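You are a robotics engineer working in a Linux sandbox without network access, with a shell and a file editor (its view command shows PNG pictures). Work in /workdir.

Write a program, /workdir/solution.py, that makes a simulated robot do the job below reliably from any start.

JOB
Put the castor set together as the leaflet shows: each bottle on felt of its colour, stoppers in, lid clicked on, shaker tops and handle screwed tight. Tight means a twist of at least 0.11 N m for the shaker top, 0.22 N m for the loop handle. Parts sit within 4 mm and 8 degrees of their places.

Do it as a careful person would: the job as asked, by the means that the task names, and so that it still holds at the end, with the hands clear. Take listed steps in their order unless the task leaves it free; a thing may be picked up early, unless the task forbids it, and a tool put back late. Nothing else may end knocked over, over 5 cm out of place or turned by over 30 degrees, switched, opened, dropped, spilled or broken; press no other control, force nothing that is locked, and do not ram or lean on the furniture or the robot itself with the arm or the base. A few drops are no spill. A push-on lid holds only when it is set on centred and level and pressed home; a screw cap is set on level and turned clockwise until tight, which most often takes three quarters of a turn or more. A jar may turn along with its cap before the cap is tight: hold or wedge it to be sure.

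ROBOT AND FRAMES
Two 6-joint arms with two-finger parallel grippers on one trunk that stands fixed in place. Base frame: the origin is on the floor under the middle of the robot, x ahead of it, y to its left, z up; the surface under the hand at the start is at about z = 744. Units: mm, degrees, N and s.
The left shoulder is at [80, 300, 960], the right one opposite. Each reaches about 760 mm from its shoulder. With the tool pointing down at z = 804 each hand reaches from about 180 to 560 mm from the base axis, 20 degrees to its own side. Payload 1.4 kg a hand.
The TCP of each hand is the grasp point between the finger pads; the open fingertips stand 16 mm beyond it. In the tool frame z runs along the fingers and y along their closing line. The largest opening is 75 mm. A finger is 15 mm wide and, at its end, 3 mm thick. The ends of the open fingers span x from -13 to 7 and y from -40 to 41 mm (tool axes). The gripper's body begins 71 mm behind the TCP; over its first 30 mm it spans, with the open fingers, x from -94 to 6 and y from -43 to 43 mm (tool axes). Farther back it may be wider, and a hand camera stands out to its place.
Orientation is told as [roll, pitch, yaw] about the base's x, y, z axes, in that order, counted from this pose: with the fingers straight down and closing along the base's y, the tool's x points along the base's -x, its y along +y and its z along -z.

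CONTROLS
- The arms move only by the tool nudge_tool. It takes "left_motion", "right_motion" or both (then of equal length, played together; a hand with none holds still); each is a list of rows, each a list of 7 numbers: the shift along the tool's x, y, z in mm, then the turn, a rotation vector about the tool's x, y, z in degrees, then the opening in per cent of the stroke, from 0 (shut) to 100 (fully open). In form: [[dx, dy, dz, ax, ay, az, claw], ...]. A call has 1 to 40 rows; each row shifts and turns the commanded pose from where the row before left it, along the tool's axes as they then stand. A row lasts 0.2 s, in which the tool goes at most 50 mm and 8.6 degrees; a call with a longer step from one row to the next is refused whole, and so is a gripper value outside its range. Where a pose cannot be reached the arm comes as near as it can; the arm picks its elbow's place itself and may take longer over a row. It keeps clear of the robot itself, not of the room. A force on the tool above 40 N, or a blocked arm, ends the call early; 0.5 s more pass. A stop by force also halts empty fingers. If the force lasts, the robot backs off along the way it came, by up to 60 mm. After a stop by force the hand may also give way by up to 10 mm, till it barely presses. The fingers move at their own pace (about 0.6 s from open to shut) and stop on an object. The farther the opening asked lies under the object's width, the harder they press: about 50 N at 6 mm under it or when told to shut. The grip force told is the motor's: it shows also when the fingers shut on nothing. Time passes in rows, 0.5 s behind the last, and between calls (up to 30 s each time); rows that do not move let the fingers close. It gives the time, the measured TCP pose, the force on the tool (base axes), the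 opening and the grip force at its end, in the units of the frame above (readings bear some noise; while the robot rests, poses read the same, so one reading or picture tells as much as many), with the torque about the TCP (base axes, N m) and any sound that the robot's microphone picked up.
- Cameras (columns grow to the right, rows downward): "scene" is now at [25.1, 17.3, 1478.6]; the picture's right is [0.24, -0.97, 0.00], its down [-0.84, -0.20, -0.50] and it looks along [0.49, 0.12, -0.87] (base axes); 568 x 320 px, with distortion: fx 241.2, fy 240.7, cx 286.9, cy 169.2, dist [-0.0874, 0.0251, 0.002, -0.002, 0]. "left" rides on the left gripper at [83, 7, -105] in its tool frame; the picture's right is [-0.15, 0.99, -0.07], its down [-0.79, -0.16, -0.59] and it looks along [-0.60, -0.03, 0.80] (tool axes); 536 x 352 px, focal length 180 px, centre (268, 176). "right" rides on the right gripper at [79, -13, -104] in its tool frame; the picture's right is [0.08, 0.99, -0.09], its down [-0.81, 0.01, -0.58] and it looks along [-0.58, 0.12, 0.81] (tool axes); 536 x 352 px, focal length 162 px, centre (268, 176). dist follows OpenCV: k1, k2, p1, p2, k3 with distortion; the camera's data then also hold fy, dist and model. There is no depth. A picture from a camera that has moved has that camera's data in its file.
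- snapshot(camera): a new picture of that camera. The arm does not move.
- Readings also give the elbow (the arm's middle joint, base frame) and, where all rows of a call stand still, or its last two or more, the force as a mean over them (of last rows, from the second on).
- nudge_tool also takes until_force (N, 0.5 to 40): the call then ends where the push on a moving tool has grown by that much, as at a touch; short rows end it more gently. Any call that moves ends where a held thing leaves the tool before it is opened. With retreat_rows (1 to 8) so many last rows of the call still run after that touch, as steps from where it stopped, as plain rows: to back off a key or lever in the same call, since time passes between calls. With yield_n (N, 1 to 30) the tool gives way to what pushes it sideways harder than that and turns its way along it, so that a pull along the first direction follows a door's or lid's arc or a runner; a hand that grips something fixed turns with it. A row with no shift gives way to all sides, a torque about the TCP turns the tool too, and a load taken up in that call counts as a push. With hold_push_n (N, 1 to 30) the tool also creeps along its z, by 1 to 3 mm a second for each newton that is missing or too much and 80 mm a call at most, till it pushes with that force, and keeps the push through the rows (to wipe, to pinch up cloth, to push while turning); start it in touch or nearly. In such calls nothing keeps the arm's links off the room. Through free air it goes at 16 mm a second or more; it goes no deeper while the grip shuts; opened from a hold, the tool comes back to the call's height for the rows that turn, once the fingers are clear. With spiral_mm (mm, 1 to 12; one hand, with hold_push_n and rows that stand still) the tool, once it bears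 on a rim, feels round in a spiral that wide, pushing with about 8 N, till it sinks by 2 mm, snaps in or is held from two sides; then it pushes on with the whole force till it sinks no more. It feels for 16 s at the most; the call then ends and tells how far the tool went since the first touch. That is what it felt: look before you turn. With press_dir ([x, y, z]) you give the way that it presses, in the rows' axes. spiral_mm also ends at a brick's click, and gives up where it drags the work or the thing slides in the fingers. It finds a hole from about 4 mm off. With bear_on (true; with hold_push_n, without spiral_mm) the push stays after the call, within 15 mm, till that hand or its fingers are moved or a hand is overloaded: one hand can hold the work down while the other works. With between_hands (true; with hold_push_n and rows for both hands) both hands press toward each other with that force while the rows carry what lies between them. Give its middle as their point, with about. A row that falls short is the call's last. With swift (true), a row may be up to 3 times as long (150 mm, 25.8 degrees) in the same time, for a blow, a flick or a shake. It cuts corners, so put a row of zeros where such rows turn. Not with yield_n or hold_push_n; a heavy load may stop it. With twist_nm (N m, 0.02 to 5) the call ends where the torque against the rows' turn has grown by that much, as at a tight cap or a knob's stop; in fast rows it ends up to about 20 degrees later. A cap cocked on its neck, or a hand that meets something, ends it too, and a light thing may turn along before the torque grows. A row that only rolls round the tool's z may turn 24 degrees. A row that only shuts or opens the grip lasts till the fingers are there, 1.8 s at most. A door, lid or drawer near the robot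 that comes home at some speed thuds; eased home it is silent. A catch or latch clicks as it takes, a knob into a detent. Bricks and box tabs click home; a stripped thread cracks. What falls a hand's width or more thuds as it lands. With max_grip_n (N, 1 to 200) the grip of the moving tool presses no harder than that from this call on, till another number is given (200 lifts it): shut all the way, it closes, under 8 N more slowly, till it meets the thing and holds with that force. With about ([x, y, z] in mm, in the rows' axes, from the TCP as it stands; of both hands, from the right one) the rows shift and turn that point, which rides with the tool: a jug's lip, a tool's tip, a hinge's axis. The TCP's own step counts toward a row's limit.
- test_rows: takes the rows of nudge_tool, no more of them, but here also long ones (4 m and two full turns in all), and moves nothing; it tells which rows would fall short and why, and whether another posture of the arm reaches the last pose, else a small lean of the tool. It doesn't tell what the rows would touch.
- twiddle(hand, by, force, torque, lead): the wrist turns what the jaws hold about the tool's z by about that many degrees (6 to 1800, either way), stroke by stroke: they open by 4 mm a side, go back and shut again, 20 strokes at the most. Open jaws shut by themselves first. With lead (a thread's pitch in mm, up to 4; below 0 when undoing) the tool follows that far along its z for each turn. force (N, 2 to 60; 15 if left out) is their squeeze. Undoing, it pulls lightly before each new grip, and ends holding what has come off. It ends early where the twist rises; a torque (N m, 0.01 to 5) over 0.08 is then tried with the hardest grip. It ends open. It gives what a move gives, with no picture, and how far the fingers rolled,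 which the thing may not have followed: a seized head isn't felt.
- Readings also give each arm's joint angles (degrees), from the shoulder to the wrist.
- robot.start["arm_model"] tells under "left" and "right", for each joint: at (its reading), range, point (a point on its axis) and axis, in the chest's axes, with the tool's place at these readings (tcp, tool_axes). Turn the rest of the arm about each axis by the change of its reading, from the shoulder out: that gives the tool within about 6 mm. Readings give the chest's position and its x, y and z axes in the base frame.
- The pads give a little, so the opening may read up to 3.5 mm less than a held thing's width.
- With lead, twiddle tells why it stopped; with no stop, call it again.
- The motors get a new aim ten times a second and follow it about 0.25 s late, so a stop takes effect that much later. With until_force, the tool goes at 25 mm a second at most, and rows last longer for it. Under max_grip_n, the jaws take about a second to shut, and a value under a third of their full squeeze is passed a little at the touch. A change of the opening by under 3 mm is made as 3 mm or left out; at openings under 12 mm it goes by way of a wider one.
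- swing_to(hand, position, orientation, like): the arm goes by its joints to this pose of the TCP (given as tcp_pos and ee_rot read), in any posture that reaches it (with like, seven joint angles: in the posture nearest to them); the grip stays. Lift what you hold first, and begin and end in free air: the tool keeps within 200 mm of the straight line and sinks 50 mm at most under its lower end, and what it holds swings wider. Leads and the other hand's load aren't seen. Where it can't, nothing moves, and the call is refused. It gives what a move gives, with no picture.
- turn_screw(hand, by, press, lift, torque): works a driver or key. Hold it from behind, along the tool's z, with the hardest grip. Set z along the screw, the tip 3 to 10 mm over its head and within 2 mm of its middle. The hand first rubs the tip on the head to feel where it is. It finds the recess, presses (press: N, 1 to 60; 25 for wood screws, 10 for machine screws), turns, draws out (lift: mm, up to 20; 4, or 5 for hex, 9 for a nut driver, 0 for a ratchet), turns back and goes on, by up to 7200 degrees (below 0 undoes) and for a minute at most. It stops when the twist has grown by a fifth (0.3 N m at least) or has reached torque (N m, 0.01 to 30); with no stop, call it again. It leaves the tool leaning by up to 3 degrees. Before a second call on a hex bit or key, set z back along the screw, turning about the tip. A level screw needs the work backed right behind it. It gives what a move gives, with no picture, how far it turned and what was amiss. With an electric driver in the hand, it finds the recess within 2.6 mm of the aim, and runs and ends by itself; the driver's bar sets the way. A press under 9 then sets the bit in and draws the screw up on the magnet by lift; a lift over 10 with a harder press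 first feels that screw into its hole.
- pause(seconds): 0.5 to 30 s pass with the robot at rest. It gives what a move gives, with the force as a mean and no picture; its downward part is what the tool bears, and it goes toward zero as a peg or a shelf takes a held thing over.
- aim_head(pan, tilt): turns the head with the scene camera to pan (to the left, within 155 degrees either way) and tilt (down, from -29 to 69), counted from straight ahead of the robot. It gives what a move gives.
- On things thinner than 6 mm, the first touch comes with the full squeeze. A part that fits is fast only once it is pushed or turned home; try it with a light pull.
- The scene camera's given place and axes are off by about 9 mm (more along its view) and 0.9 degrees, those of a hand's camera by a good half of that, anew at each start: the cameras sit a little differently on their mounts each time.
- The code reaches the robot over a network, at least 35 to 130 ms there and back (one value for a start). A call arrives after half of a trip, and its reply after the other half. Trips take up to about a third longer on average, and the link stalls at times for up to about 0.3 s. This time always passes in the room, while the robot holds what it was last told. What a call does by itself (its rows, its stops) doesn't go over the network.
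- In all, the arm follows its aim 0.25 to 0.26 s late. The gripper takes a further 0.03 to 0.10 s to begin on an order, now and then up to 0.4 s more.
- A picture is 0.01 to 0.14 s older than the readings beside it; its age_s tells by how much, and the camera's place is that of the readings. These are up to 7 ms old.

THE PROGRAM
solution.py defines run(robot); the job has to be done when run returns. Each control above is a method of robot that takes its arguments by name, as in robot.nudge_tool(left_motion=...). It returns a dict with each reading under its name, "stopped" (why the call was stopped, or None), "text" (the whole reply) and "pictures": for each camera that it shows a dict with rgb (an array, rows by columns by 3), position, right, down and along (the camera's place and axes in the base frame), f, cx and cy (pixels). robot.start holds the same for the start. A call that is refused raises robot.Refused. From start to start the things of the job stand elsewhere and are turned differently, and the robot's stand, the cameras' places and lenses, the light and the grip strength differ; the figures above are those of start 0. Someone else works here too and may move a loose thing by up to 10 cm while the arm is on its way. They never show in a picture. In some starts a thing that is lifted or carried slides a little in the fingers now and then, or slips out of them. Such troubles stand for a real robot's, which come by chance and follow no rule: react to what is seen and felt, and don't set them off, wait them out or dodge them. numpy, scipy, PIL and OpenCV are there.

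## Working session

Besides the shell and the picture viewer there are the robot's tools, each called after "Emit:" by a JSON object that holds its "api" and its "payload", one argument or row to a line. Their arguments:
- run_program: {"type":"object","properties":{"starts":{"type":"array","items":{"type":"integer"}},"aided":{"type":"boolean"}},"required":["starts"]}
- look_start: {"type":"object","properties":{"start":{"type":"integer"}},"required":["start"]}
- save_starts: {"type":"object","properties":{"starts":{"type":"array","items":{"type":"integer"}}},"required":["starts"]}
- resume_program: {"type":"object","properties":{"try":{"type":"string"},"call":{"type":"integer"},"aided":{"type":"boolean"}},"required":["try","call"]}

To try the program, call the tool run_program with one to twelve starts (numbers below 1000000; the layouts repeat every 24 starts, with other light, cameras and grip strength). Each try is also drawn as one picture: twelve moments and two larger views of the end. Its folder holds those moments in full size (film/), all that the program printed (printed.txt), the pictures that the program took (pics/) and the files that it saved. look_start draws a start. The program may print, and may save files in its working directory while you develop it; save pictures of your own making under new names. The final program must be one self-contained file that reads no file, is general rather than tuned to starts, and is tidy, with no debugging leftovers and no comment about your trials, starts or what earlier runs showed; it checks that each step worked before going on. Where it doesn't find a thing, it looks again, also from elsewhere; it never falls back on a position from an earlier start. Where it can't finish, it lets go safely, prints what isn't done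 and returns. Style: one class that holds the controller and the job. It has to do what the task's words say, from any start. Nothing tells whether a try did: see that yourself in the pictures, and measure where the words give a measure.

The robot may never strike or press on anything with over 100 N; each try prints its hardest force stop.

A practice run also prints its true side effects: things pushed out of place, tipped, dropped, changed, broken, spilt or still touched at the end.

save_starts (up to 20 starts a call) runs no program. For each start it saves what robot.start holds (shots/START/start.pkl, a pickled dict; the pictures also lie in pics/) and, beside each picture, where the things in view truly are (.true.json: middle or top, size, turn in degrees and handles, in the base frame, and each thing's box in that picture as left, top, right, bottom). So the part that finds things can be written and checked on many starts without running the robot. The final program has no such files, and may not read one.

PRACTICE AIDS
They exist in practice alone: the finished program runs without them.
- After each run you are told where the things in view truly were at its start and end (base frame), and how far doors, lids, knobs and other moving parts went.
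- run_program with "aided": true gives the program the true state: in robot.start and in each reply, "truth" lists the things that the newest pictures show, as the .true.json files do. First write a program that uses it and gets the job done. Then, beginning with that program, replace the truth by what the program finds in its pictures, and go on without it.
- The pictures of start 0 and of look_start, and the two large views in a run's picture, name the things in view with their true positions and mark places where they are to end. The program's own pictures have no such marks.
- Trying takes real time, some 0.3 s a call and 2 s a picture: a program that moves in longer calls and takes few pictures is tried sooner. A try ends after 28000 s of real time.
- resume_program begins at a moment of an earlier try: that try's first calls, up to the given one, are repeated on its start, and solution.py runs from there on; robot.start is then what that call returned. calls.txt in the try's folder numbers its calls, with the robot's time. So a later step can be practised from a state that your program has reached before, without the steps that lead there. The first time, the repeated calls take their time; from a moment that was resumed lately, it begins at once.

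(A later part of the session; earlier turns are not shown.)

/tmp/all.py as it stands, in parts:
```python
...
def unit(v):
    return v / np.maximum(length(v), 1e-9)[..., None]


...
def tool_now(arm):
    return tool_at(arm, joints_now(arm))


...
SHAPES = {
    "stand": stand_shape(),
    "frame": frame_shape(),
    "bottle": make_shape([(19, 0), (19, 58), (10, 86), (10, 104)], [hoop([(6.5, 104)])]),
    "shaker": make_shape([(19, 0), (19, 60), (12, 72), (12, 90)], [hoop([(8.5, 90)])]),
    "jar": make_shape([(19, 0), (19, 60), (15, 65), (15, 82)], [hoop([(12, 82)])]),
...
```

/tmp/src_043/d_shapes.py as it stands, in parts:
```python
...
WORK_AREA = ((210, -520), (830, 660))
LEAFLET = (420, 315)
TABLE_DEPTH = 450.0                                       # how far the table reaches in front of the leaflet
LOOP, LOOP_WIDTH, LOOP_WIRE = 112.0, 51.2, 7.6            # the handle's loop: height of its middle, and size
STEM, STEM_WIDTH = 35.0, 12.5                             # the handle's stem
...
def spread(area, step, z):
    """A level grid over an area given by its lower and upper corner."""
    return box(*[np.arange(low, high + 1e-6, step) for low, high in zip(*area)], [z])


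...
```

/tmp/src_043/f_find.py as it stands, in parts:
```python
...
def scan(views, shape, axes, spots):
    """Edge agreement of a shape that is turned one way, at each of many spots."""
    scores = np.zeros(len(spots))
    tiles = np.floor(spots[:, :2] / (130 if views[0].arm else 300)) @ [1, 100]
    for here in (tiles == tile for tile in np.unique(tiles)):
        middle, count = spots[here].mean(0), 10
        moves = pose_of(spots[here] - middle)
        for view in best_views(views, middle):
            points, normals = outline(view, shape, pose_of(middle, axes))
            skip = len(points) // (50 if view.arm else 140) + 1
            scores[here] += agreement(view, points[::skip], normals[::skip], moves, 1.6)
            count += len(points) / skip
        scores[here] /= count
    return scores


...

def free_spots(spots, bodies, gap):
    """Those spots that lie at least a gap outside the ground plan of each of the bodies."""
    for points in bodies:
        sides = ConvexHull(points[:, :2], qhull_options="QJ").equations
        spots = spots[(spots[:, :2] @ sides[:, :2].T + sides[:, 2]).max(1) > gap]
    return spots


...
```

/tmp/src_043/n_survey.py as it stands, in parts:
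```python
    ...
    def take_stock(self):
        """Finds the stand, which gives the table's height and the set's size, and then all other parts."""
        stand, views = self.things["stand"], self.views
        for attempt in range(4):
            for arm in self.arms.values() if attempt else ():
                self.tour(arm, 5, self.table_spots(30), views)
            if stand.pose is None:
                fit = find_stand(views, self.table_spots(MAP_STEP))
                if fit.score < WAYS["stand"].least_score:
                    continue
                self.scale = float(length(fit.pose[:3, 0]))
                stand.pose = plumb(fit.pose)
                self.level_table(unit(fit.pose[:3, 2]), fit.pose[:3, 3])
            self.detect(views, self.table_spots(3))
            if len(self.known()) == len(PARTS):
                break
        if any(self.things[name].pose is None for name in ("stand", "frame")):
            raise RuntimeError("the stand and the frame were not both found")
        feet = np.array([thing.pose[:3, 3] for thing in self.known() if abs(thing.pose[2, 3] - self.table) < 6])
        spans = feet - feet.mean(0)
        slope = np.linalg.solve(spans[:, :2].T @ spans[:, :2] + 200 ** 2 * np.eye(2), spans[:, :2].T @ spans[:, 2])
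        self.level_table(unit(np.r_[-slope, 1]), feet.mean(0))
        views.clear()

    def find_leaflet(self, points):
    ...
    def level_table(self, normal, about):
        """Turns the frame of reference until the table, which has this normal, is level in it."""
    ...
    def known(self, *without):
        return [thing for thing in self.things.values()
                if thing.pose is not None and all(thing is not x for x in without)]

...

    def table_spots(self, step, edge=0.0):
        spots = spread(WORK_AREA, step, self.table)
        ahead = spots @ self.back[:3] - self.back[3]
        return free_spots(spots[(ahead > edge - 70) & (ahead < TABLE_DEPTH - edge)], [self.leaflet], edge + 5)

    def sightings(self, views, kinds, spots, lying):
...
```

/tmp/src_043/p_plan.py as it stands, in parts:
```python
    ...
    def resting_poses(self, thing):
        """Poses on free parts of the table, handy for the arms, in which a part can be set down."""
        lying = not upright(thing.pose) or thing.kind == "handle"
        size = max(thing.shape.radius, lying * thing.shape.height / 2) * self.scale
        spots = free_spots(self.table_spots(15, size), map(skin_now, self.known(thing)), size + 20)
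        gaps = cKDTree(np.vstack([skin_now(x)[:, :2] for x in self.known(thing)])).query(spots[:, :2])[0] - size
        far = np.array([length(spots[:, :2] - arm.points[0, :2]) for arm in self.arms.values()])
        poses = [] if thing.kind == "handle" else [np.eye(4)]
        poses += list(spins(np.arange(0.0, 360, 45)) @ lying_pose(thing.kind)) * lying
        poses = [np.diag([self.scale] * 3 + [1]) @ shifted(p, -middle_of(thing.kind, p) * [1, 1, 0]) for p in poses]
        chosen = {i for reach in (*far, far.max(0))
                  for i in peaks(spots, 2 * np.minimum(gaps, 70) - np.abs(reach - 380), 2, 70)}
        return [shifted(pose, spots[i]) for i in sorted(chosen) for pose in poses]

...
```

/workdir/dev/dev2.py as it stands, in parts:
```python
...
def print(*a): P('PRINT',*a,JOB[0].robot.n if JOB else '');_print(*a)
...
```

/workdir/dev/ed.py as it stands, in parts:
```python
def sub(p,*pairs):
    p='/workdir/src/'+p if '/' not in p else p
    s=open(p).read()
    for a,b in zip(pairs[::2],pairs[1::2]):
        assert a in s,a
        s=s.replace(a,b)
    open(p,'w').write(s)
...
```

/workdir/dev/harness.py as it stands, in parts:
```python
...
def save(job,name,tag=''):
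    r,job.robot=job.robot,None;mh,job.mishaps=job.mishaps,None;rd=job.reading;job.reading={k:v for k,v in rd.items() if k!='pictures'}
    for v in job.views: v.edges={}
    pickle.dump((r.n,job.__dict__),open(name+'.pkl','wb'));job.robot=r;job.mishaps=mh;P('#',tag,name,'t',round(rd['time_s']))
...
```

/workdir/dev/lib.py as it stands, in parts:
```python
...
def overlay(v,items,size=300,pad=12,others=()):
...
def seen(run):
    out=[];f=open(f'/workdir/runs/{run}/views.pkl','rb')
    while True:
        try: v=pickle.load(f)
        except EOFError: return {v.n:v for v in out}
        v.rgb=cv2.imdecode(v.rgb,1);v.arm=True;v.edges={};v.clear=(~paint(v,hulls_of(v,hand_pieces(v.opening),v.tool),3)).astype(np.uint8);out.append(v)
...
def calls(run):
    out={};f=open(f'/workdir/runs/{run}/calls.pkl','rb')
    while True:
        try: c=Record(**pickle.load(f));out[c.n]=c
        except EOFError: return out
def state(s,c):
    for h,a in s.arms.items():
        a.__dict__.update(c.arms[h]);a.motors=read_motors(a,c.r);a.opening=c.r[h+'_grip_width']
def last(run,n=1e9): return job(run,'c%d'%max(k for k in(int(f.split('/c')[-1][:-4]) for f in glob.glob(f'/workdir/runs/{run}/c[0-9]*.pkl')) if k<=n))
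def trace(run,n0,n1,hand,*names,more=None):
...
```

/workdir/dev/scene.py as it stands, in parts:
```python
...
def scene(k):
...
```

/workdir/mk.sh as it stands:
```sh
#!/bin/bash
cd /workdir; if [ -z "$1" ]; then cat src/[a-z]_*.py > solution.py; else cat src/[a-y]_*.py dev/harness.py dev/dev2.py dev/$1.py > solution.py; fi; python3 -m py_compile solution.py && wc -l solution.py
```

```bash
cd /workdir/dev && python3 - <<'E'
from ed import *
sub('n_survey.py','''    def table_spots(self, step, edge=0.0):
        spots = spread(WORK_AREA, step, self.table)
        ahead = spots @ self.back[:3] - self.back[3]
        return free_spots(spots[(ahead > edge - 70) & (ahead < TABLE_DEPTH - edge)], [self.leaflet], edge + 5)
''','''    def table_spots(self, step):
        """A grid over all that may be table."""
        spots = spread(WORK_AREA, step, self.table)
        ahead = spots @ self.back[:3] - self.back[3]
        return free_spots(spots[(ahead > -70) & (ahead < TABLE_DEPTH)], [self.leaflet], 5)

    def mark_ground(self):
        """Notes the points between which there surely is table, as something stands on each of them."""
        points = np.vstack([self.leaflet, *map(skin_now, self.known())])
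        self.ground = points[points[:, 2] < self.table + 30]
''','''        self.level_table(unit(np.r_[-slope, 1]), feet.mean(0))
''','''        self.level_table(unit(np.r_[-slope, 1]), feet.mean(0))
        self.mark_ground()
''')
sub('f_find.py','''def free_spots(spots, bodies, gap):
    """Those spots that lie at least a gap outside the ground plan of each of the bodies."""
    for points in bodies:
        sides = ConvexHull(points[:, :2], qhull_options="QJ").equations
        spots = spots[(spots[:, :2] @ sides[:, :2].T + sides[:, 2]).max(1) > gap]
    return spots
''','''def gaps_to(spots, body):
    """How far spots lie outside the ground plan of a body, which is given by points."""
    sides = ConvexHull(body[:, :2], qhull_options="QJ").equations
    return (spots[:, :2] @ sides[:, :2].T + sides[:, 2]).max(1)


def free_spots(spots, bodies, gap):
    for body in bodies:
        spots = spots[gaps_to(spots, body) > gap]
    return spots
''')
sub('p_plan.py','''        spots = free_spots(self.table_spots(15, size), map(skin_now, self.known(thing)), size + 20)
''','''        spots = free_spots(self.table_spots(15), [self.leaflet, *map(skin_now, self.known(thing))], size + 20)
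        spots = spots[gaps_to(spots, self.ground) < TABLE_MARGIN - size]
''')
sub('d_shapes.py','''TABLE_DEPTH = 450.0                                       # how far the table reaches in front of the leaflet
''','''TABLE_DEPTH = 450.0                                       # how far the table may reach in front of the leaflet
TABLE_MARGIN = 20.0                                       # how far it surely reaches beyond the things on it
''')
sub('/workdir/dev/scene.py','''    return s
def tilt''','''    s.mark_ground();return s
def tilt''')
E
grep -n "self.leaflet\|self.back" ../src/m_control.py; cat /tmp/old_a.txt /tmp/old_b.txt; ps aux | grep a34 | head
```

```text
16:        self.back = vec(-1, 0, 0, -500)
agent    16408  0.0  0.0   4320  2648 ?        S    22:21   0:00 grep a34
```

```bash
cd /workdir/dev && cat /tmp/old_a.txt /tmp/old_b.txt; export OPENBLAS_NUM_THREADS=1; nohup sh -c 'python3 -u a34.py 0 0 1 2 3 4 5 6 7 8 9 10 11 12 13 14 15 16 17 18 19 20 21 22 23 > /tmp/new_a.txt 2>&1' >/dev/null 2>&1 &
sleep 1; tail -3 /workdir/solution.py
```

```text
0 443 h:r42/42>l-36/56[r70 75][l40 75] 54
1 599 t:l30[r50 127] t:r44[r60 82] h:r50!16/50>r-36/56[r70 67][r60 82] 39
2 432 h:r1/8>l-32/60[r60 67][r50 82] 57
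3 468 h:r-1!22/-2>r-32/60[l40 120][l40 90] 48
4 492 h:r10/18>r-36/56[r50 60][r50 90] 59
5 572 t:l40[l50 75] h:r10!14/31>r-36/56[r70 67][r70 90] 45
6 524 h:r-8/80[l40 112][r70 120] 45
7 443 h:r-2/90(15)[r70 75][r60 82] 48
8 496 h:r32/32>l-32/60[r50 75][r40 82] 54
9 517 t:l20[l40 135] h:r-32/60[r70 67][r60 82] 49
10 348 h:r-32/60[l0 202][l0 180] 51
11 446 h:r8!15/8>r-32/60[r40 90][r40 90] 85
12 495 t:l20[l40 135] h:r8!15/8>r-36/56[r50 75][r50 90] 64
13 463 h:r31!15/39>r-32/60[l40 142][r50 97] 64
14 365 h:r10!16/-10>r-36/56[l20 142][l10 210] 46
15 527 t:l20[l40 142] h:r-20!14/70[l40 97][r60 112] 47
16 381 h:r41!15/41>r-36/56[l30 112][l30 90] 68
17 465 h:r-24/80[l40 135][r50 97] 51
18 492 h:r-12/80[r40 75][r40 90] 50
19 485 h:r31!15/31>r-32/60[r50 67][r50 90] 64
20 456 h:r39/32>l-32/60[r40 90][r40 90] 71
21 417 h:r-36/56[r30 82][r30 90] 42
22 437 h:l49!15/-50[l30 120][l40 97] 46
23 346 h:r-36/60[l20 90][l20 90] 34
    try: main(robot)
    except Cap: pass
def main(robot): CAP[0]=560;Dev(Tap(robot)).run()
```

Emit:
{"api": "run_program", "payload": {
  "starts": [190],
  "aided": true
}}

```text
start 190: the program ran to its end; ended at 1266 s after 561 calls; force stops 0; side effects: castor salt top is still touched; picture: runs/048_start190/film.png
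truly, at the start (base frame, mm): castor stand middle [484.0, 196.0, 782.0], turned -8.0 degrees; bottle frame middle [427.0, -120.0, 752.0], turned 54.0 degrees; red vinegar bottle middle [335.0, 288.0, 793.0], turned -141.0 degrees; yellow oil bottle middle [312.0, 195.0, 793.0], turned -21.0 degrees; green pepper shaker middle [415.0, 471.0, 785.0], turned -63.0 degrees; white salt shaker middle [523.0, 519.0, 785.0], turned -104.0 degrees; blue mustard jar middle [489.0, 428.0, 781.0], turned 173.0 degrees; glass stopper middle [638.0, -43.0, 761.0], turned 86.0 degrees; glass stopper middle [541.0, -14.0, 774.0], turned -15.0 degrees; shaker top middle [304.0, 85.0, 750.0], turned 68.0 degrees; shaker top middle [325.0, 412.0, 750.0], turned 111.0 degrees; mustard lid middle [340.0, 22.0, 755.0], turned 121.0 degrees; loop handle middle [608.0, 34.0, 753.0], turned 170.0 degrees; stopper holder middle [603.0, -85.0, 752.0], turned -60.0 degrees
truly, at the end (base frame, mm): castor stand middle [484.0, 196.0, 782.0], turned -8.0 degrees; bottle frame middle [488.0, 193.0, 801.0], turned 64.0 degrees; red vinegar bottle middle [455.0, 247.0, 810.0], turned -152.0 degrees; yellow oil bottle middle [524.0, 238.0, 810.0], turned 12.0 degrees; green pepper shaker middle [536.0, 171.0, 802.0], turned -107.0 degrees; white salt shaker middle [426.0, 186.0, 802.0], turned -156.0 degrees; blue mustard jar middle [475.0, 139.0, 798.0], turned 131.0 degrees; glass stopper middle [612.0, 135.0, 749.0], turned -71.0 degrees; glass stopper middle [455.0, 247.0, 873.0], turned 0.0 degrees; shaker top middle [304.0, 85.0, 750.0], turned 68.0 degrees; shaker top middle [427.0, 185.0, 856.0], turned 107.0 degrees; mustard lid middle [340.0, 22.0, 755.0], turned 121.0 degrees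; loop handle middle [608.0, 34.0, 753.0], turned 170.0 degrees; stopper holder middle [603.0, -85.0, 752.0], turned -60.0 degrees; leaflet middle [777.0, 317.0, 870.0], turned -76.0 degrees
```

```bash
cd /workdir && ls runs/048_start190 && sed -n '/STOPPER 1/,/TOP 1/p' runs/048_start190/log.txt; cat runs/048_start190/printed.txt | tail; cat /tmp/new_a.txt
```

```text
c124.pkl
c171.pkl
c214.pkl
c256.pkl
c299.pkl
c343.pkl
c386.pkl
c443.pkl
c493.pkl
calls.pkl
calls.txt
film
film.png
log.txt
pics
printed.txt
solution.py
sv.pkl
views.pkl
# STOPPER 1 c386 t 911
 plan left 50 50 23.4 cost 6.0 5.5
  fit 392 stopper 1 3 [0.3 0.  0.3] 36 e-t [-1.4 -1.8 -0.6] t0 y86
  held 400 23.1 e-t [-0.1  2.  -1. ] t6 y87
SWUNG 411 [-3.6  0.2  3.6  0.   0.   0. ] 14 [  4.3   1.6 -11.8  -0.   -7.7   0. ] 27 e-t [  6.   -2.2 -15.3] t3 y105
  held 411 22.4 e-t [  6.   -2.2 -15.3] t3 y105
  fit 411 yellow bottle 3 [-0.5  1.2  1.6] 37 e-t [-0.4 -0.7 -2.4] t0 y11
  press 417 [ 0.1 -0.6 -0.5] -6,1,4.5:2 -12,2,-9.1:1 22.4
  press 428 [-0.6 -0.2 -0.3] -5,1,4.9:2 -6,1,0.5:3 -3,1,1.5:5 -3,1,1.7:10 -3,0,1.9:13 -3,0,1.9:12 22.4
  press 436 [-0.6 -0.2 -0.3] -2,0,0.9:12 -2,0,0.9:13 -2,0,1.5:16 -1,1,2.3:19 -3,0,-1.5:20 -3,1,-2.0:22 -3,1,-1.7:25 -2,0,-1.2:27 22.4
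!! 439 heard: thud
TRUTH off glass stopper 136 [612. 135. 749.] 83 call 441
  fit 443 stopper 1 2 [ 2.   5.5 -2.9] 17 e-t [-86.8 108.1 120.3] t83 y-71
  => [ 2.   5.5 -2.9] e-t [-86.8 108.1 120.3] t83 y-71
# STOPPER 2 c443 t 1015
 plan left 30 30 23.4 cost 3.7 4.4
  fit 449 stopper 2 3 [ 0.7 -1.  -0.5] 27 e-t [-1.2 -2.1 -1.7] t0 y-15
  held 455 22.4 e-t [-1.1 -2.  -1.6] t0 y-15
  side 466 [-0.7 -0.8 -0.3  0.   0.   0. ] 29 [-1.2 -1.5 -0.5  0.1 -2.2  0. ] 29 e-t [-0.3 -0.8 -1.1] t0 y0
  held 466 22.4 e-t [-0.3 -0.8 -1.1] t0 y0
  fit 466 red bottle 3 [ 2.7 -0.4  0.6] 42 e-t [-0.4 -1.  -1.9] t0 y-152
  press 475 [ 0.   0.2 -0.9] -2,-0,9.0:2 -0,0,8.8:5 0,-0,8.9:9 -0,-0,7.4:9 -0,-0,6.7:9 -0,-0,6.6:10 22.4
  press 486 [ 0.   0.2 -0.9] -0,-0,6.6:13 1,-0,7.0:16 1,-0,5.9:17 1,-0,4.7:18 1,-0,4.7:18 -1,0,2.1:19 -1,-0,1.0:21 -0,0,0.9:21 -1,0,-2.4:23 -1,0,-2.3:26 -1,0,-2.2:28 22.4
  fit 493 stopper 2 2 [-1.6  0.8 -0.8] 32 e-t [-1.9  0.1 -1.4] t0 y0
  => [-1.6  0.8 -0.8] e-t [-1.9  0.1 -1.4] t0 y0
# TOP 1 c493 t 1110
0 443 h:r42/42>r-36/56[r70 75][l40 75] 47
1 599 t:l30[r50 127] t:r44[r60 82] h:r50!16/50>r-36/56[r70 67][r60 82] 44
2 432 h:r1/8>r-32/60[r60 67][r50 82] 57
3 468 h:r-1!22/-2>l-36/56[l40 120][l40 90] 54
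4 492 h:r10/18>r-36/56[r50 60][r50 90] 56
5 572 t:l40[l50 75] h:r10!14/31>r-36/56[r70 67][r70 90] 43
6 524 h:r-8/80[l40 112][r70 120] 43
7 443 h:r-2/90(15)[r70 75][r60 82] 53
8 496 h:r32/32>l-32/60[r50 75][r40 82] 47
9 517 t:l20[l40 135] h:r-32/60[r70 67][r60 82] 45
10 348 h:r-32/60[l0 202][l0 180] 60
11 446 h:r8!15/8>r-32/60[r40 90][r40 90] 71
12 495 t:l20[l40 135] h:r8!15/8>r-36/56[r50 75][r50 90] 50
13 463 h:r31!15/39>r-32/60[l40 142][r50 97] 55
14 365 h:r10!16/-10>l-32/60[l20 142][l10 210] 46
15 527 t:l20[l40 142] h:r-20!14/70[l40 97][r60 112] 36
16 381 h:r41!14/41>r-36/56[l30 112][l30 90] 59
17 465 h:r-24/80[l40 135][r50 97] 46
18 492 h:r-12/80[r40 75][r40 90] 39
19 485 h:r31!15/31>r-32/60[r50 67][r50 90] 50
20 456 h:r39/32>l-32/60[r40 90][r40 90] 50
21 417 h:r-36/56[r30 82][r30 90] 29
22 437 h:l49!15/-50[l30 120][l40 97] 41
23 346 h:r-36/60[l20 90][l20 90] 26
```

```bash
cd /workdir && ./mk.sh && grep -h -A1 "thud" runs/0[34]*/log.txt | cut -c1-130 | head -60; echo; grep -oh "heard: [a-z]*" runs/0[34]*/log.txt | sort | uniq -c; sed -n '31,70p' dev/lib.py
```

```text
2177 solution.py
!! 197 heard: thud | stopped in row 9 (left hand): the held thing left the tool; the commanded pose is now the measured one
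PRINT Trying again: the frame has slipped out of the fingers. 199
--
!! 607 heard: thud
 plan left 20 20 20.0 cost 3.5 3.5
--
!! 128 heard: thud
TRUTH off loop handle 86 [ 359. -187.  756.] 91 call 129
--
!! 275 heard: thud | stopped in row 7 (left hand): the held thing left the tool; the commanded pose is now the measured one
PRINT Trying again: the blue jar has slipped out of the fingers. 277
--
!! 230 heard: thud
PRINT Trying again: the red bottle has slipped out of the fingers. 231
--
!! 372 heard: thud
PRINT Trying again: the white shaker has slipped out of the fingers. 373
--
!! 541 heard: thud
PRINT Trying again: the stopper 2 has slipped out of the fingers. 542
--
!! 636 heard: thud
PRINT Trying again: the top 1 has slipped out of the fingers. 637
--
!! 788 heard: thud
PRINT Trying again: the lid has slipped out of the fingers. 789
--
!! 216 heard: thud
PRINT Trying again: the red bottle has slipped out of the fingers. 217
--
!! 359 heard: thud
PRINT Trying again: the white shaker has slipped out of the fingers. 360
--
!! 472 heard: thud
PRINT Trying again: the stopper 1 has slipped out of the fingers. 473
--
!! 717 heard: thud
PRINT Trying again: the lid has slipped out of the fingers. 718
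--
!! 176 heard: thud
PRINT Trying again: the yellow bottle has slipped out of the fingers. 177
--
!! 363 heard: thud
PRINT Trying again: the white shaker has slipped out of the fingers. 364
--
!! 177 heard: thud
PRINT Trying again: the yellow bottle has slipped out of the fingers. 178
--
!! 366 heard: thud
PRINT Trying again: the blue jar has slipped out of the fingers. 367
--
!! 530 heard: thud
PRINT Trying again: the stopper 1 has slipped out of the fingers. 531
--
!! 695 heard: thud
PRINT Trying again: the top 1 has slipped out of the fingers. 696
--
!! 231 heard: thud
PRINT Trying again: the red bottle has slipped out of the fingers. 232
--

     56 heard: snap
     42 heard: thud
def sv(k):
    s=CastorJob.__new__(CastorJob);s.__dict__=pickle.load(open(f'/workdir/dev/sv/{k}.pkl','rb'));return s
def merged(V,pose,ex,ey,o,xr,yr,px,n=5,grid=10):
    o=apply(pose,o);return np.mean([plane(v,o,pose[:3,:3]@ex,pose[:3,:3]@ey,xr,yr,px,grid) for v in best_views(V,o,n)],0).astype(np.uint8)
def seen(run):
    out=[];f=open(f'/workdir/runs/{run}/views.pkl','rb')
    while True:
        try: v=pickle.load(f)
        except EOFError: return {v.n:v for v in out}
        v.rgb=cv2.imdecode(v.rgb,1);v.arm=True;v.edges={};v.clear=(~paint(v,hulls_of(v,hand_pieces(v.opening),v.tool),3)).astype(np.uint8);out.append(v)
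def show(v,names,size=300,pad=12):
    return overlay(v,[(SHAPES[PARTS[n]],v.tool@v.grip if v.held==n else v.poses[n]) for n in names],size,pad)
def tilt(P): return round(np.degrees(np.arctan2(-P[2,0],-P[2,2])))
def calls(run):
    out={};f=open(f'/workdir/runs/{run}/calls.pkl','rb')
    while True:
        try: c=Record(**pickle.load(f));out[c.n]=c
        except EOFError: return out
def state(s,c):
    for h,a in s.arms.items():
        a.__dict__.update(c.arms[h]);a.motors=read_motors(a,c.r);a.opening=c.r[h+'_grip_width']
def last(run,n=1e9): return job(run,'c%d'%max(k for k in(int(f.split('/c')[-1][:-4]) for f in glob.glob(f'/workdir/runs/{run}/c[0-9]*.pkl')) if k<=n))
def trace(run,n0,n1,hand,*names,more=None):
    C=calls(run);s=last(run,n0);a=s.arms[hand];f=lambda v,d=0:' '.join('%.*f'%(d,x) for x in v)
    for n in range(n0,n1+1):
        c=C[n]
        if c.k=='snapshot': continue
        state(s,c);T=tool_now(a);p=apply(T,PAD)
        X=[min([x for x in c.truth if NAMES.get(x['name'])==m],key=lambda x:length(p-x['centre']),default=None) for m in names]
        print(n,[x for x in c.st if x not in('drive','follow')][-1][:7],f(p,1),'F',f(c.r[hand+'_wrist_force']),'o%.0f'%a.opening,*['| '+f(x['centre'])+' t%s'%x['tilt'] for x in X if x],more(s,a,c) if more else '')
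```

```bash
cd /workdir/dev && export OPENBLAS_NUM_THREADS=1 && grep -B6 -A3 "^!! 607 heard: thud" ../runs/0[34]*/log.txt | cut -c1-190; cat > a51.py <<'E'
from lib import *
from PIL import Image
V=seen('048_start190');ns=[n for n in V if 395<=n<=443];print([(n,V[n].hand) for n in ns])
C=calls('048_start190');s=last('048_start190',400)
t=[]
for n in ns:
    v=V[n];state(s,C[n]);a=s.arms['left']
    pose=tool_now(a)@V[400].grip if n<420 else v.poses['stopper 1']
    t.append(np.vstack([overlay(v,[(SHAPES['stopper'],pose)],260,22),overlay(v,[(Record(solids=[],wires=[np.array([[[0,0,0.]],[[0,0,45.]]])]),pose)],260,22)]))
Image.fromarray(np.hstack(t)).save('../v.png')
trace('048_start190',396,440,'left','stopper')
E
python3 a51.py
```

```text
../runs/036_start19/log.txt-  press 565 [-0.5  3.7 -0.3] 1,-4,36.5:1 1,-4,36.5:0 19.4
../runs/036_start19/log.txt-  press 580 [2.  0.9 2.1] 1,-1,36.6:-2 -1,-0,36.7:-2 19.4
../runs/036_start19/log.txt-  press 594 [-1.9  2.3 -3. ] 1,-3,36.0:-0 1,-3,36.1:-0 19.4
../runs/036_start19/log.txt-PRINT Trying again: the red bottle does not go into its seat. 596
../runs/036_start19/log.txt-# RED BOTTLE c596 t 1030
../runs/036_start19/log.txt-  press 604 [-1.9  2.3 -3. ] -2,-1,-0.6:2 -2,-2,-3.1:2 -2,-2,-3.1:4 -2,-2,-3.1:6 19.4
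../runs/036_start19/log.txt:!! 607 heard: thud
../runs/036_start19/log.txt- plan left 20 20 20.0 cost 3.5 3.5
../runs/036_start19/log.txt-TRUTH off red vinegar bottle 114 [218. 743.  59.] 0 call 609
../runs/036_start19/log.txt-LOST 613 red bottle 3 [-4.5  6.2 -0.1] 4 e-t [  14.3 -105.8  743.2] t0 y-57
[(400, 'left'), (402, 'left'), (404, 'left'), (406, 'left'), (408, 'right'), (410, 'right'), (441, 'left'), (443, 'left')]Traceback (most recent call last):
  File "/workdir/dev/a51.py", line 7, in <module>
    v=V[n];state(s,C[n]);a=s.arms['left']
           ~~~~~^^^^^^^^
  File "/workdir/dev/lib.py", line 51, in state
    a.__dict__.update(c.arms[h]);a.motors=read_motors(a,c.r);a.opening=c.r[h+'_grip_width']
                                          ~~~~~~~~~~~^^^^^^^
  File "/tmp/all.py", line 206, in read_motors
    q = np.array(reading[arm.hand + "_joint angles"])[JOINTS]
                 ~~~~~~~^^^^^^^^^^^^^^^^^^^^^^^^^^^^
KeyError: 'left_joint angles'
```

View /workdir/v.png

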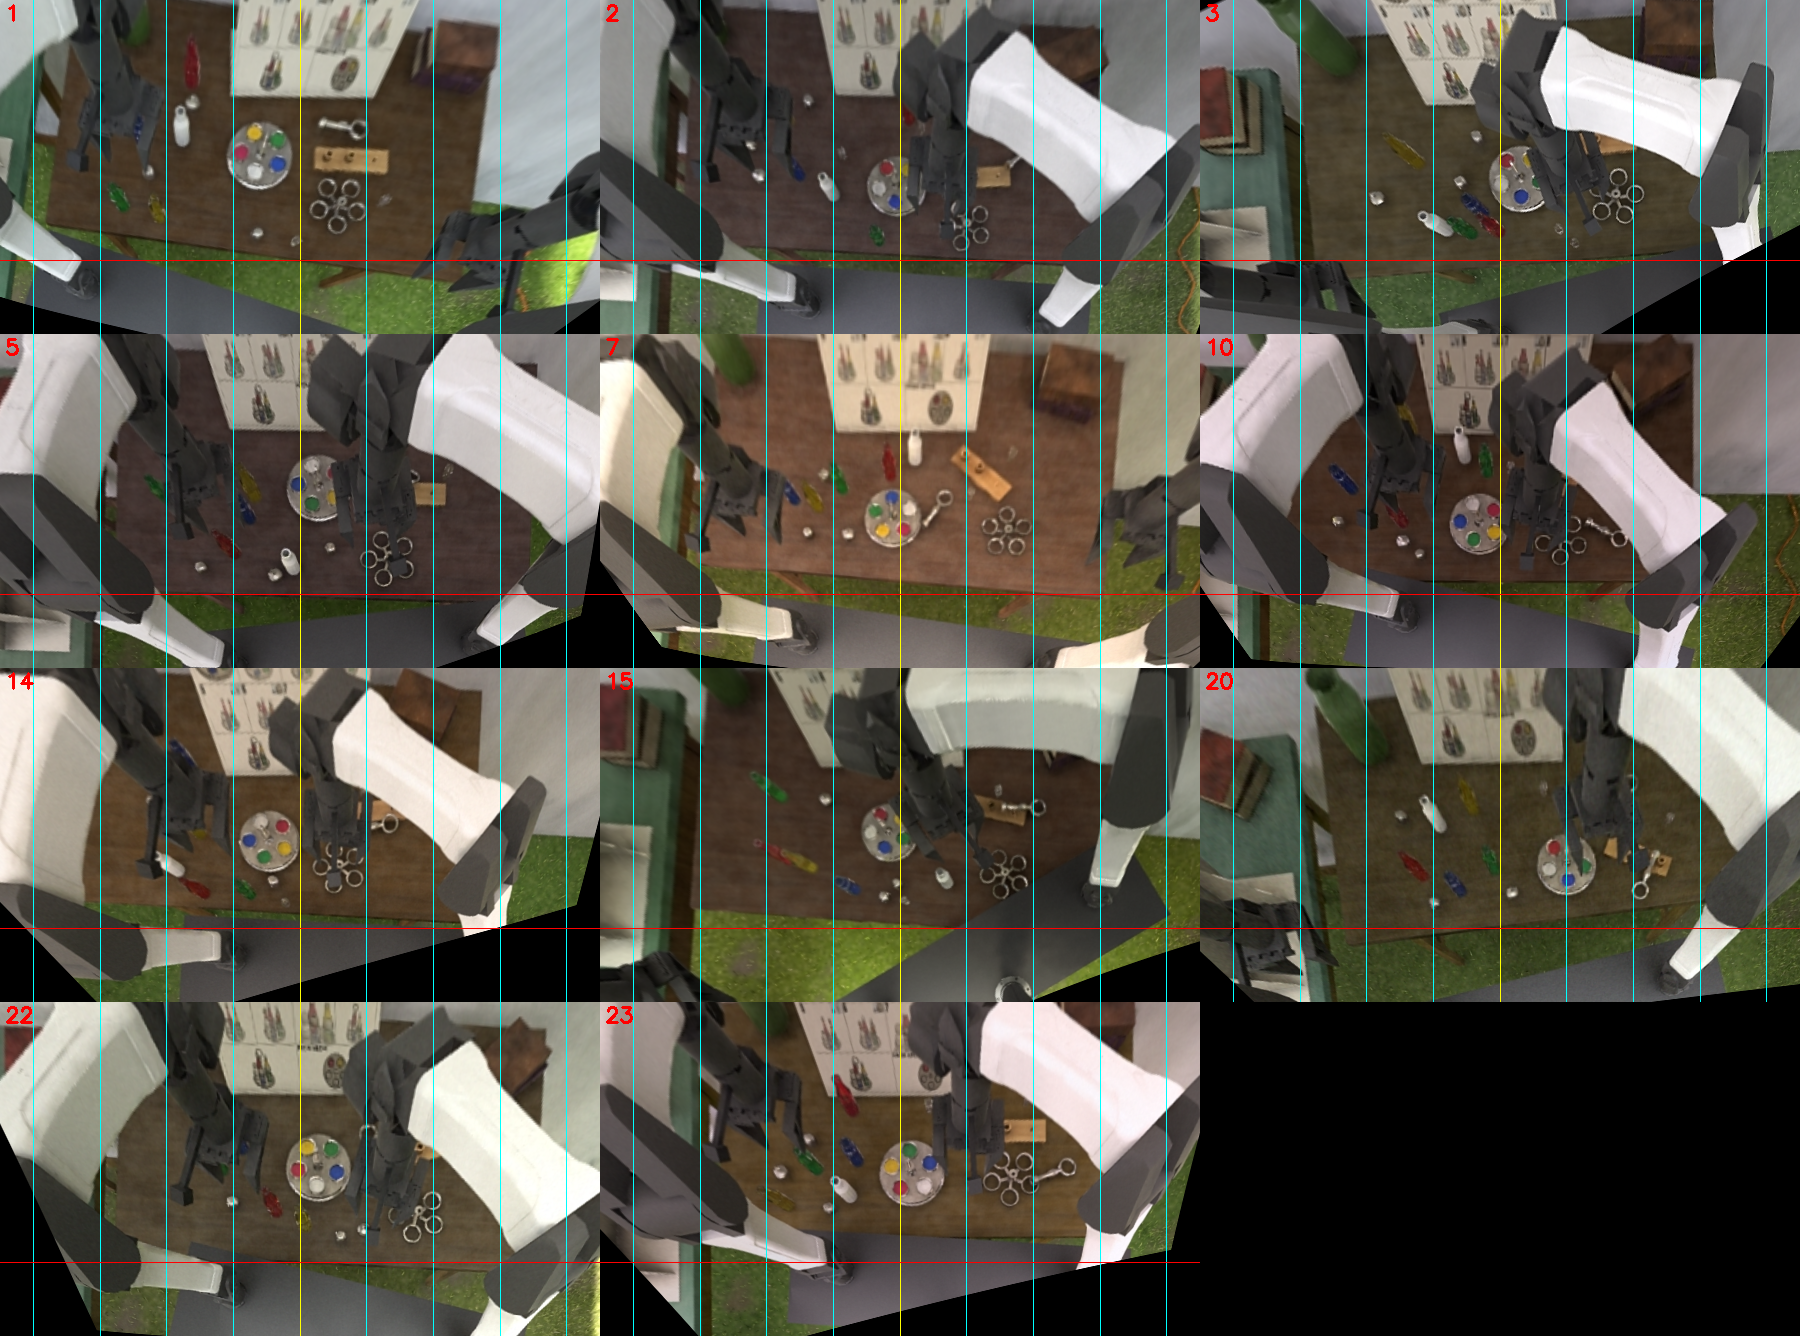

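```bash
cd /workdir/dev && export OPENBLAS_NUM_THREADS=1 && sed -i 's/state(s,C\[n\])/state(s,C[n-1])/' a51.py && python3 a51.py | cut -c1-100 | head -24
```

```text
[(400, 'left'), (402, 'left'), (404, 'left'), (406, 'left'), (408, 'right'), (410, 'right'), (441, '
396 settle 636.6 -44.9 771.6 F -9 5 2 o38 | 638 -43 761 t0 
397 bear 636.6 -45.1 771.1 F -2 1 0 o38 | 638 -43 761 t0 
398 set_cla 636.8 -44.8 771.2 F -1 0 -1 o23 | 636 -46 761 t7 
399 glide 639.8 -46.0 802.8 F 2 -0 -4 o23 | 640 -48 793 t6 
401 travel 507.4 215.1 924.7 F 6 -3 -0 o23 | 506 215 920 t5 
403 travel 513.8 264.5 921.1 F -1 -1 2 o23 | 515 268 916 t4 
405 travel 524.9 236.8 915.7 F 2 0 2 o23 | 523 239 910 t4 
407 travel 524.9 236.8 915.7 F 1 1 2 o23 | 523 239 910 t3 
409 travel 524.9 236.8 915.7 F 0 1 2 o23 | 523 239 910 t3 
411 travel 525.0 236.8 915.8 F 1 0 2 o22 | 523 238 910 t3 
412 glide 520.4 238.7 916.3 F -7 1 -1 o22 | 518 240 912 t7 
413 settle 520.5 237.1 913.5 F -6 2 -2 o22 | 518 239 909 t7 
414 settle 522.5 238.3 913.6 F -6 2 -2 o22 | 520 240 909 t7 
415 dip 521.5 238.3 906.5 F -5 2 -0 o22 | 519 240 902 t8 
416 press 516.5 238.8 898.2 F -0 0 2 o22 | 513 241 893 t10 
417 press 509.8 239.9 884.5 F -0 0 1 o22 | 506 242 880 t11 
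418 bear 510.7 239.5 884.7 F -0 1 -1 o22 | 508 241 881 t11 
419 glide 524.7 237.9 916.1 F 1 1 -3 o22 | 522 240 912 t7 
420 settle 525.0 238.6 913.3 F -4 1 -1 o22 | 523 240 909 t7 
421 settle 525.0 237.6 913.4 F -3 1 -1 o22 | 522 240 909 t7 
422 dip 524.2 237.8 906.8 F -4 0 0 o22 | 522 240 902 t8 
423 press 518.5 239.1 898.5 F 0 -0 2 o22 | 515 240 893 t9 
424 press 518.0 238.9 894.2 F 0 0 3 o22 | 515 240 889 t10 
```

View /workdir/v.png

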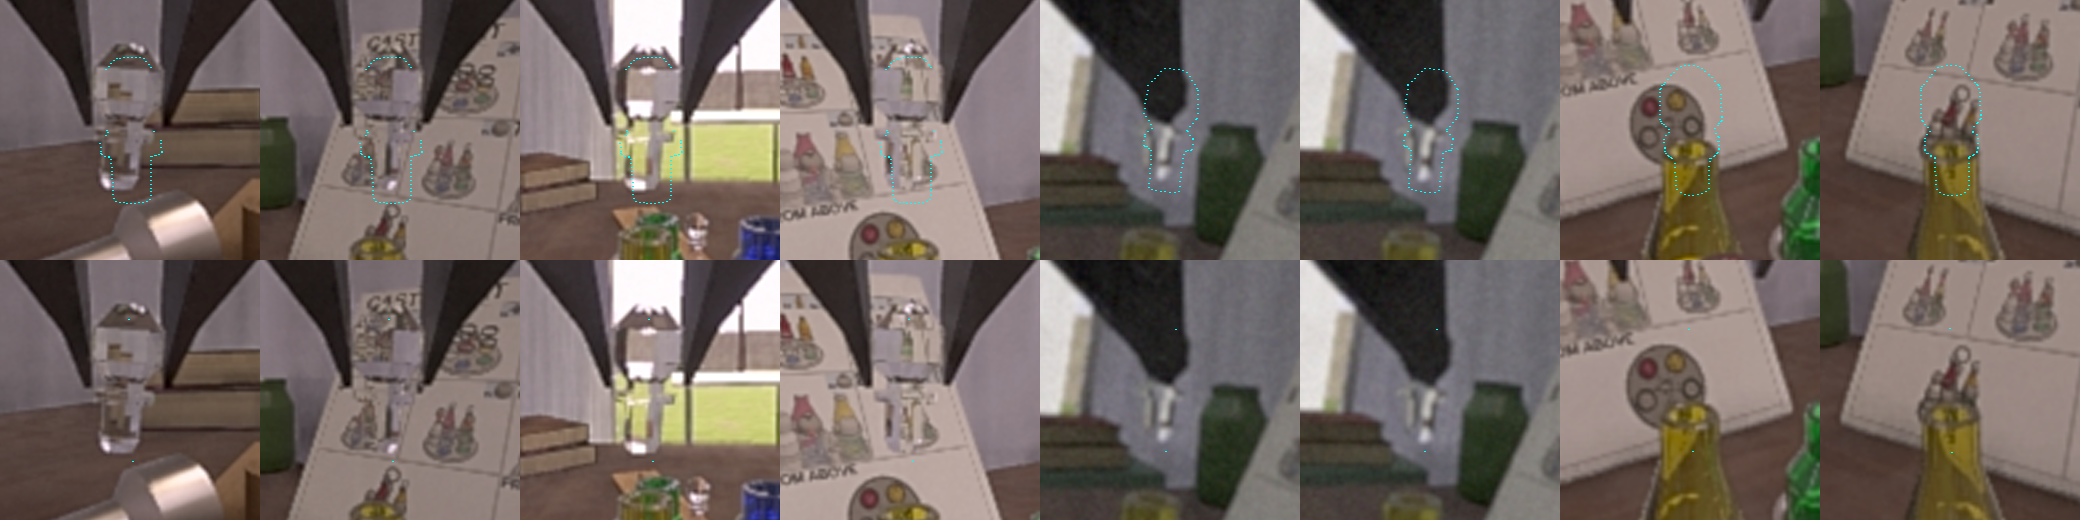

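```bash
cd /workdir && for f in runs/0{35,36,37,38,39,40,41,48}_*/log.txt; do awk -v f=$(basename $(dirname $f)) '/^#/{n=$2" "$3} /^SWUNG/{print f,n,$0}' $f; done | tr -s ' ' | cut -c1-170
```

```text
039_start19 HANDLE c929 SWUNG 953 [ 2.2 -2.8 0.1 0. 0. 0. ] 30 [ 1.5 -3. 1.1 1.9 -2.6 11.4] 37 e-t [-3.2 -0.9 3.2] t1 y145
039_start20 STOPPER 2 SWUNG 882 [2. 2. 0. 0. 0. 0.] 16 [ 1. 2.5 -0.8 0.2 -8.2 0. ] 30 e-t [-3.9 0.7 2.7] t17 y126
039_start20 STOPPER 2 SWUNG 941 [ 3.3 4.7 -2.7 0. 0. 0. ] 12 [-1.1 2. -0.4 -0. 18. 0. ] 28 e-t [-0.1 -2.6 2.4] t22 y136
039_start24 HANDLE c874 SWUNG 899 [ 1.2 -0.1 -2.2 0. 0. 0. ] 22 [ 5. 2. -1.4 0.1 -5.6 0.7] 43 e-t [-6.4 3.7 0.7] t5 y56
039_start24 HANDLE c874 SWUNG 984 [ 5. 2.3 -6.4 0. 0. 0. ] 12 [ 5. 0.7 -4.5 -1. 11.1 0.6] 40 e-t [-6.9 4.3 5. ] t11 y56
039_start24 HANDLE c1176 SWUNG 1213 [-0.1 -0.4 -1.4 0. 0. 0. ] 34 [ 0.5 0.8 -1. -2.8 0.2 9.6] 40 e-t [-2.3 2.2 0.6] t2 y64
039_start29 HANDLE c1144 SWUNG 1179 [-0.5 2.1 -3.9 0. 0. 0. ] 26 [ 1.3 -1.8 -5.7 0.4 4.1 3.1] 36 e-t [-0.6 -1.3 6. ] t5 y123
039_start33 STOPPER 1 SWUNG 618 [ 0.5 -1.7 2.2 0. 0. 0. ] 19 [ 3.2 2.1 2.3 0.1 -5.4 0. ] 27 e-t [-1.2 0.7 1.7] t1 y-47
039_start33 STOPPER 1 SWUNG 1123 [ 1.9 -3.4 -8.9 0. 0. 0. ] 9 [ 0.7 0.5 -1.1 0.1 -20. 0. ] 24 e-t [-2.7 2.2 4.6] t22 y163
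040_start30 TOP 2 SWUNG 1321 [-0.4 5. -2.5 0. 0. 0. ] 18 [-3. 1.4 -2.2 0. 7.9 0. ] 23 e-t [-0.1 0.4 3.2] t179 y-159
040_start35 YELLOW BOTTLE SWUNG 351 [-3.3 0.1 -2.7 0. 0. 0. ] 34 [ 3.1 -0.7 -3.7 0.3 6.2 0. ] 45 e-t [-2.1 0. 4.2] t5 y27
040_start35 TOP 2 SWUNG 872 [ 5. -0.8 1.7 0. 0. 0. ] 15 [ 7.3 -5. 4.1 0.1 10.4 0. ] 24 e-t [ 4. -4.1 9.7] t180 y-40
040_start35 TOP 2 SWUNG 978 [ 5. 0.6 -0.1 0. 0. 0. ] 10 [-7.9 5. -2.8 -0. 17.3 0. ] 24 e-t [-0.7 0.6 7.9] t170 y-39
040_start5 FRAME c115 SWUNG 138 [-2.4 1.2 -1.3 0. 0. 0. ] 23 [-1.4 0.3 -1.2 0.4 1.2 -4. ] 34 e-t [5.6 4.5 2.7] t1 y-48
040_start5 STOPPER 2 SWUNG 562 [-4.3 5. 1.8 0. 0. 0. ] 19 [-1.2 3. 0.1 0. 7.2 0. ] 24 e-t [ 0.8 -1. 2.5] t1 y-171
040_start5 HANDLE c897 SWUNG 1044 [-1.5 1.9 -2.2 0. 0. 0. ] 25 [ 1. -1.9 -1.6 7.7 6. 4.6] 39 e-t [ 1.2 -0.2 1.6] t10 y123
041_start63 TOP 1 SWUNG 531 [ 0.2 2.5 -4.3 0. 0. 0. ] 31 [-0.3 1. -3.2 0.4 -5.3 0. ] 37 e-t [-0.6 -0.7 -0.6] t0 y-125
041_start71 FRAME c115 SWUNG 141 [ 0.6 0.6 -0.4 0. 0. 0. ] 24 [-2.7 3.2 2.4 -2. -0.2 -3.1] 31 e-t [1.8 4.6 4.4] t1 y-46
041_start71 LID c835 SWUNG 862 [-0.8 0.8 -8.9 0. 0. 0. ] 9 [-1.1 -1.4 -2. -0.3 -3.8 0. ] 20 e-t [-2.6 0.3 1.5] t1 y-166
048_start190 WHITE SHAKER SWUNG 323 [-4.2 0.1 -1.7 0. 0. 0. ] 41 [-1.3 -0.2 -1.6 -0.1 3.5 0. ] 57 e-t [-0.9 -1.2 1.3] t4 y-147
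048_start190 STOPPER 1 SWUNG 411 [-3.6 0.2 3.6 0. 0. 0. ] 14 [ 4.3 1.6 -11.8 -0. -7.7 0. ] 27 e-t [ 6. -2.2 -15.3] t3 y105
```

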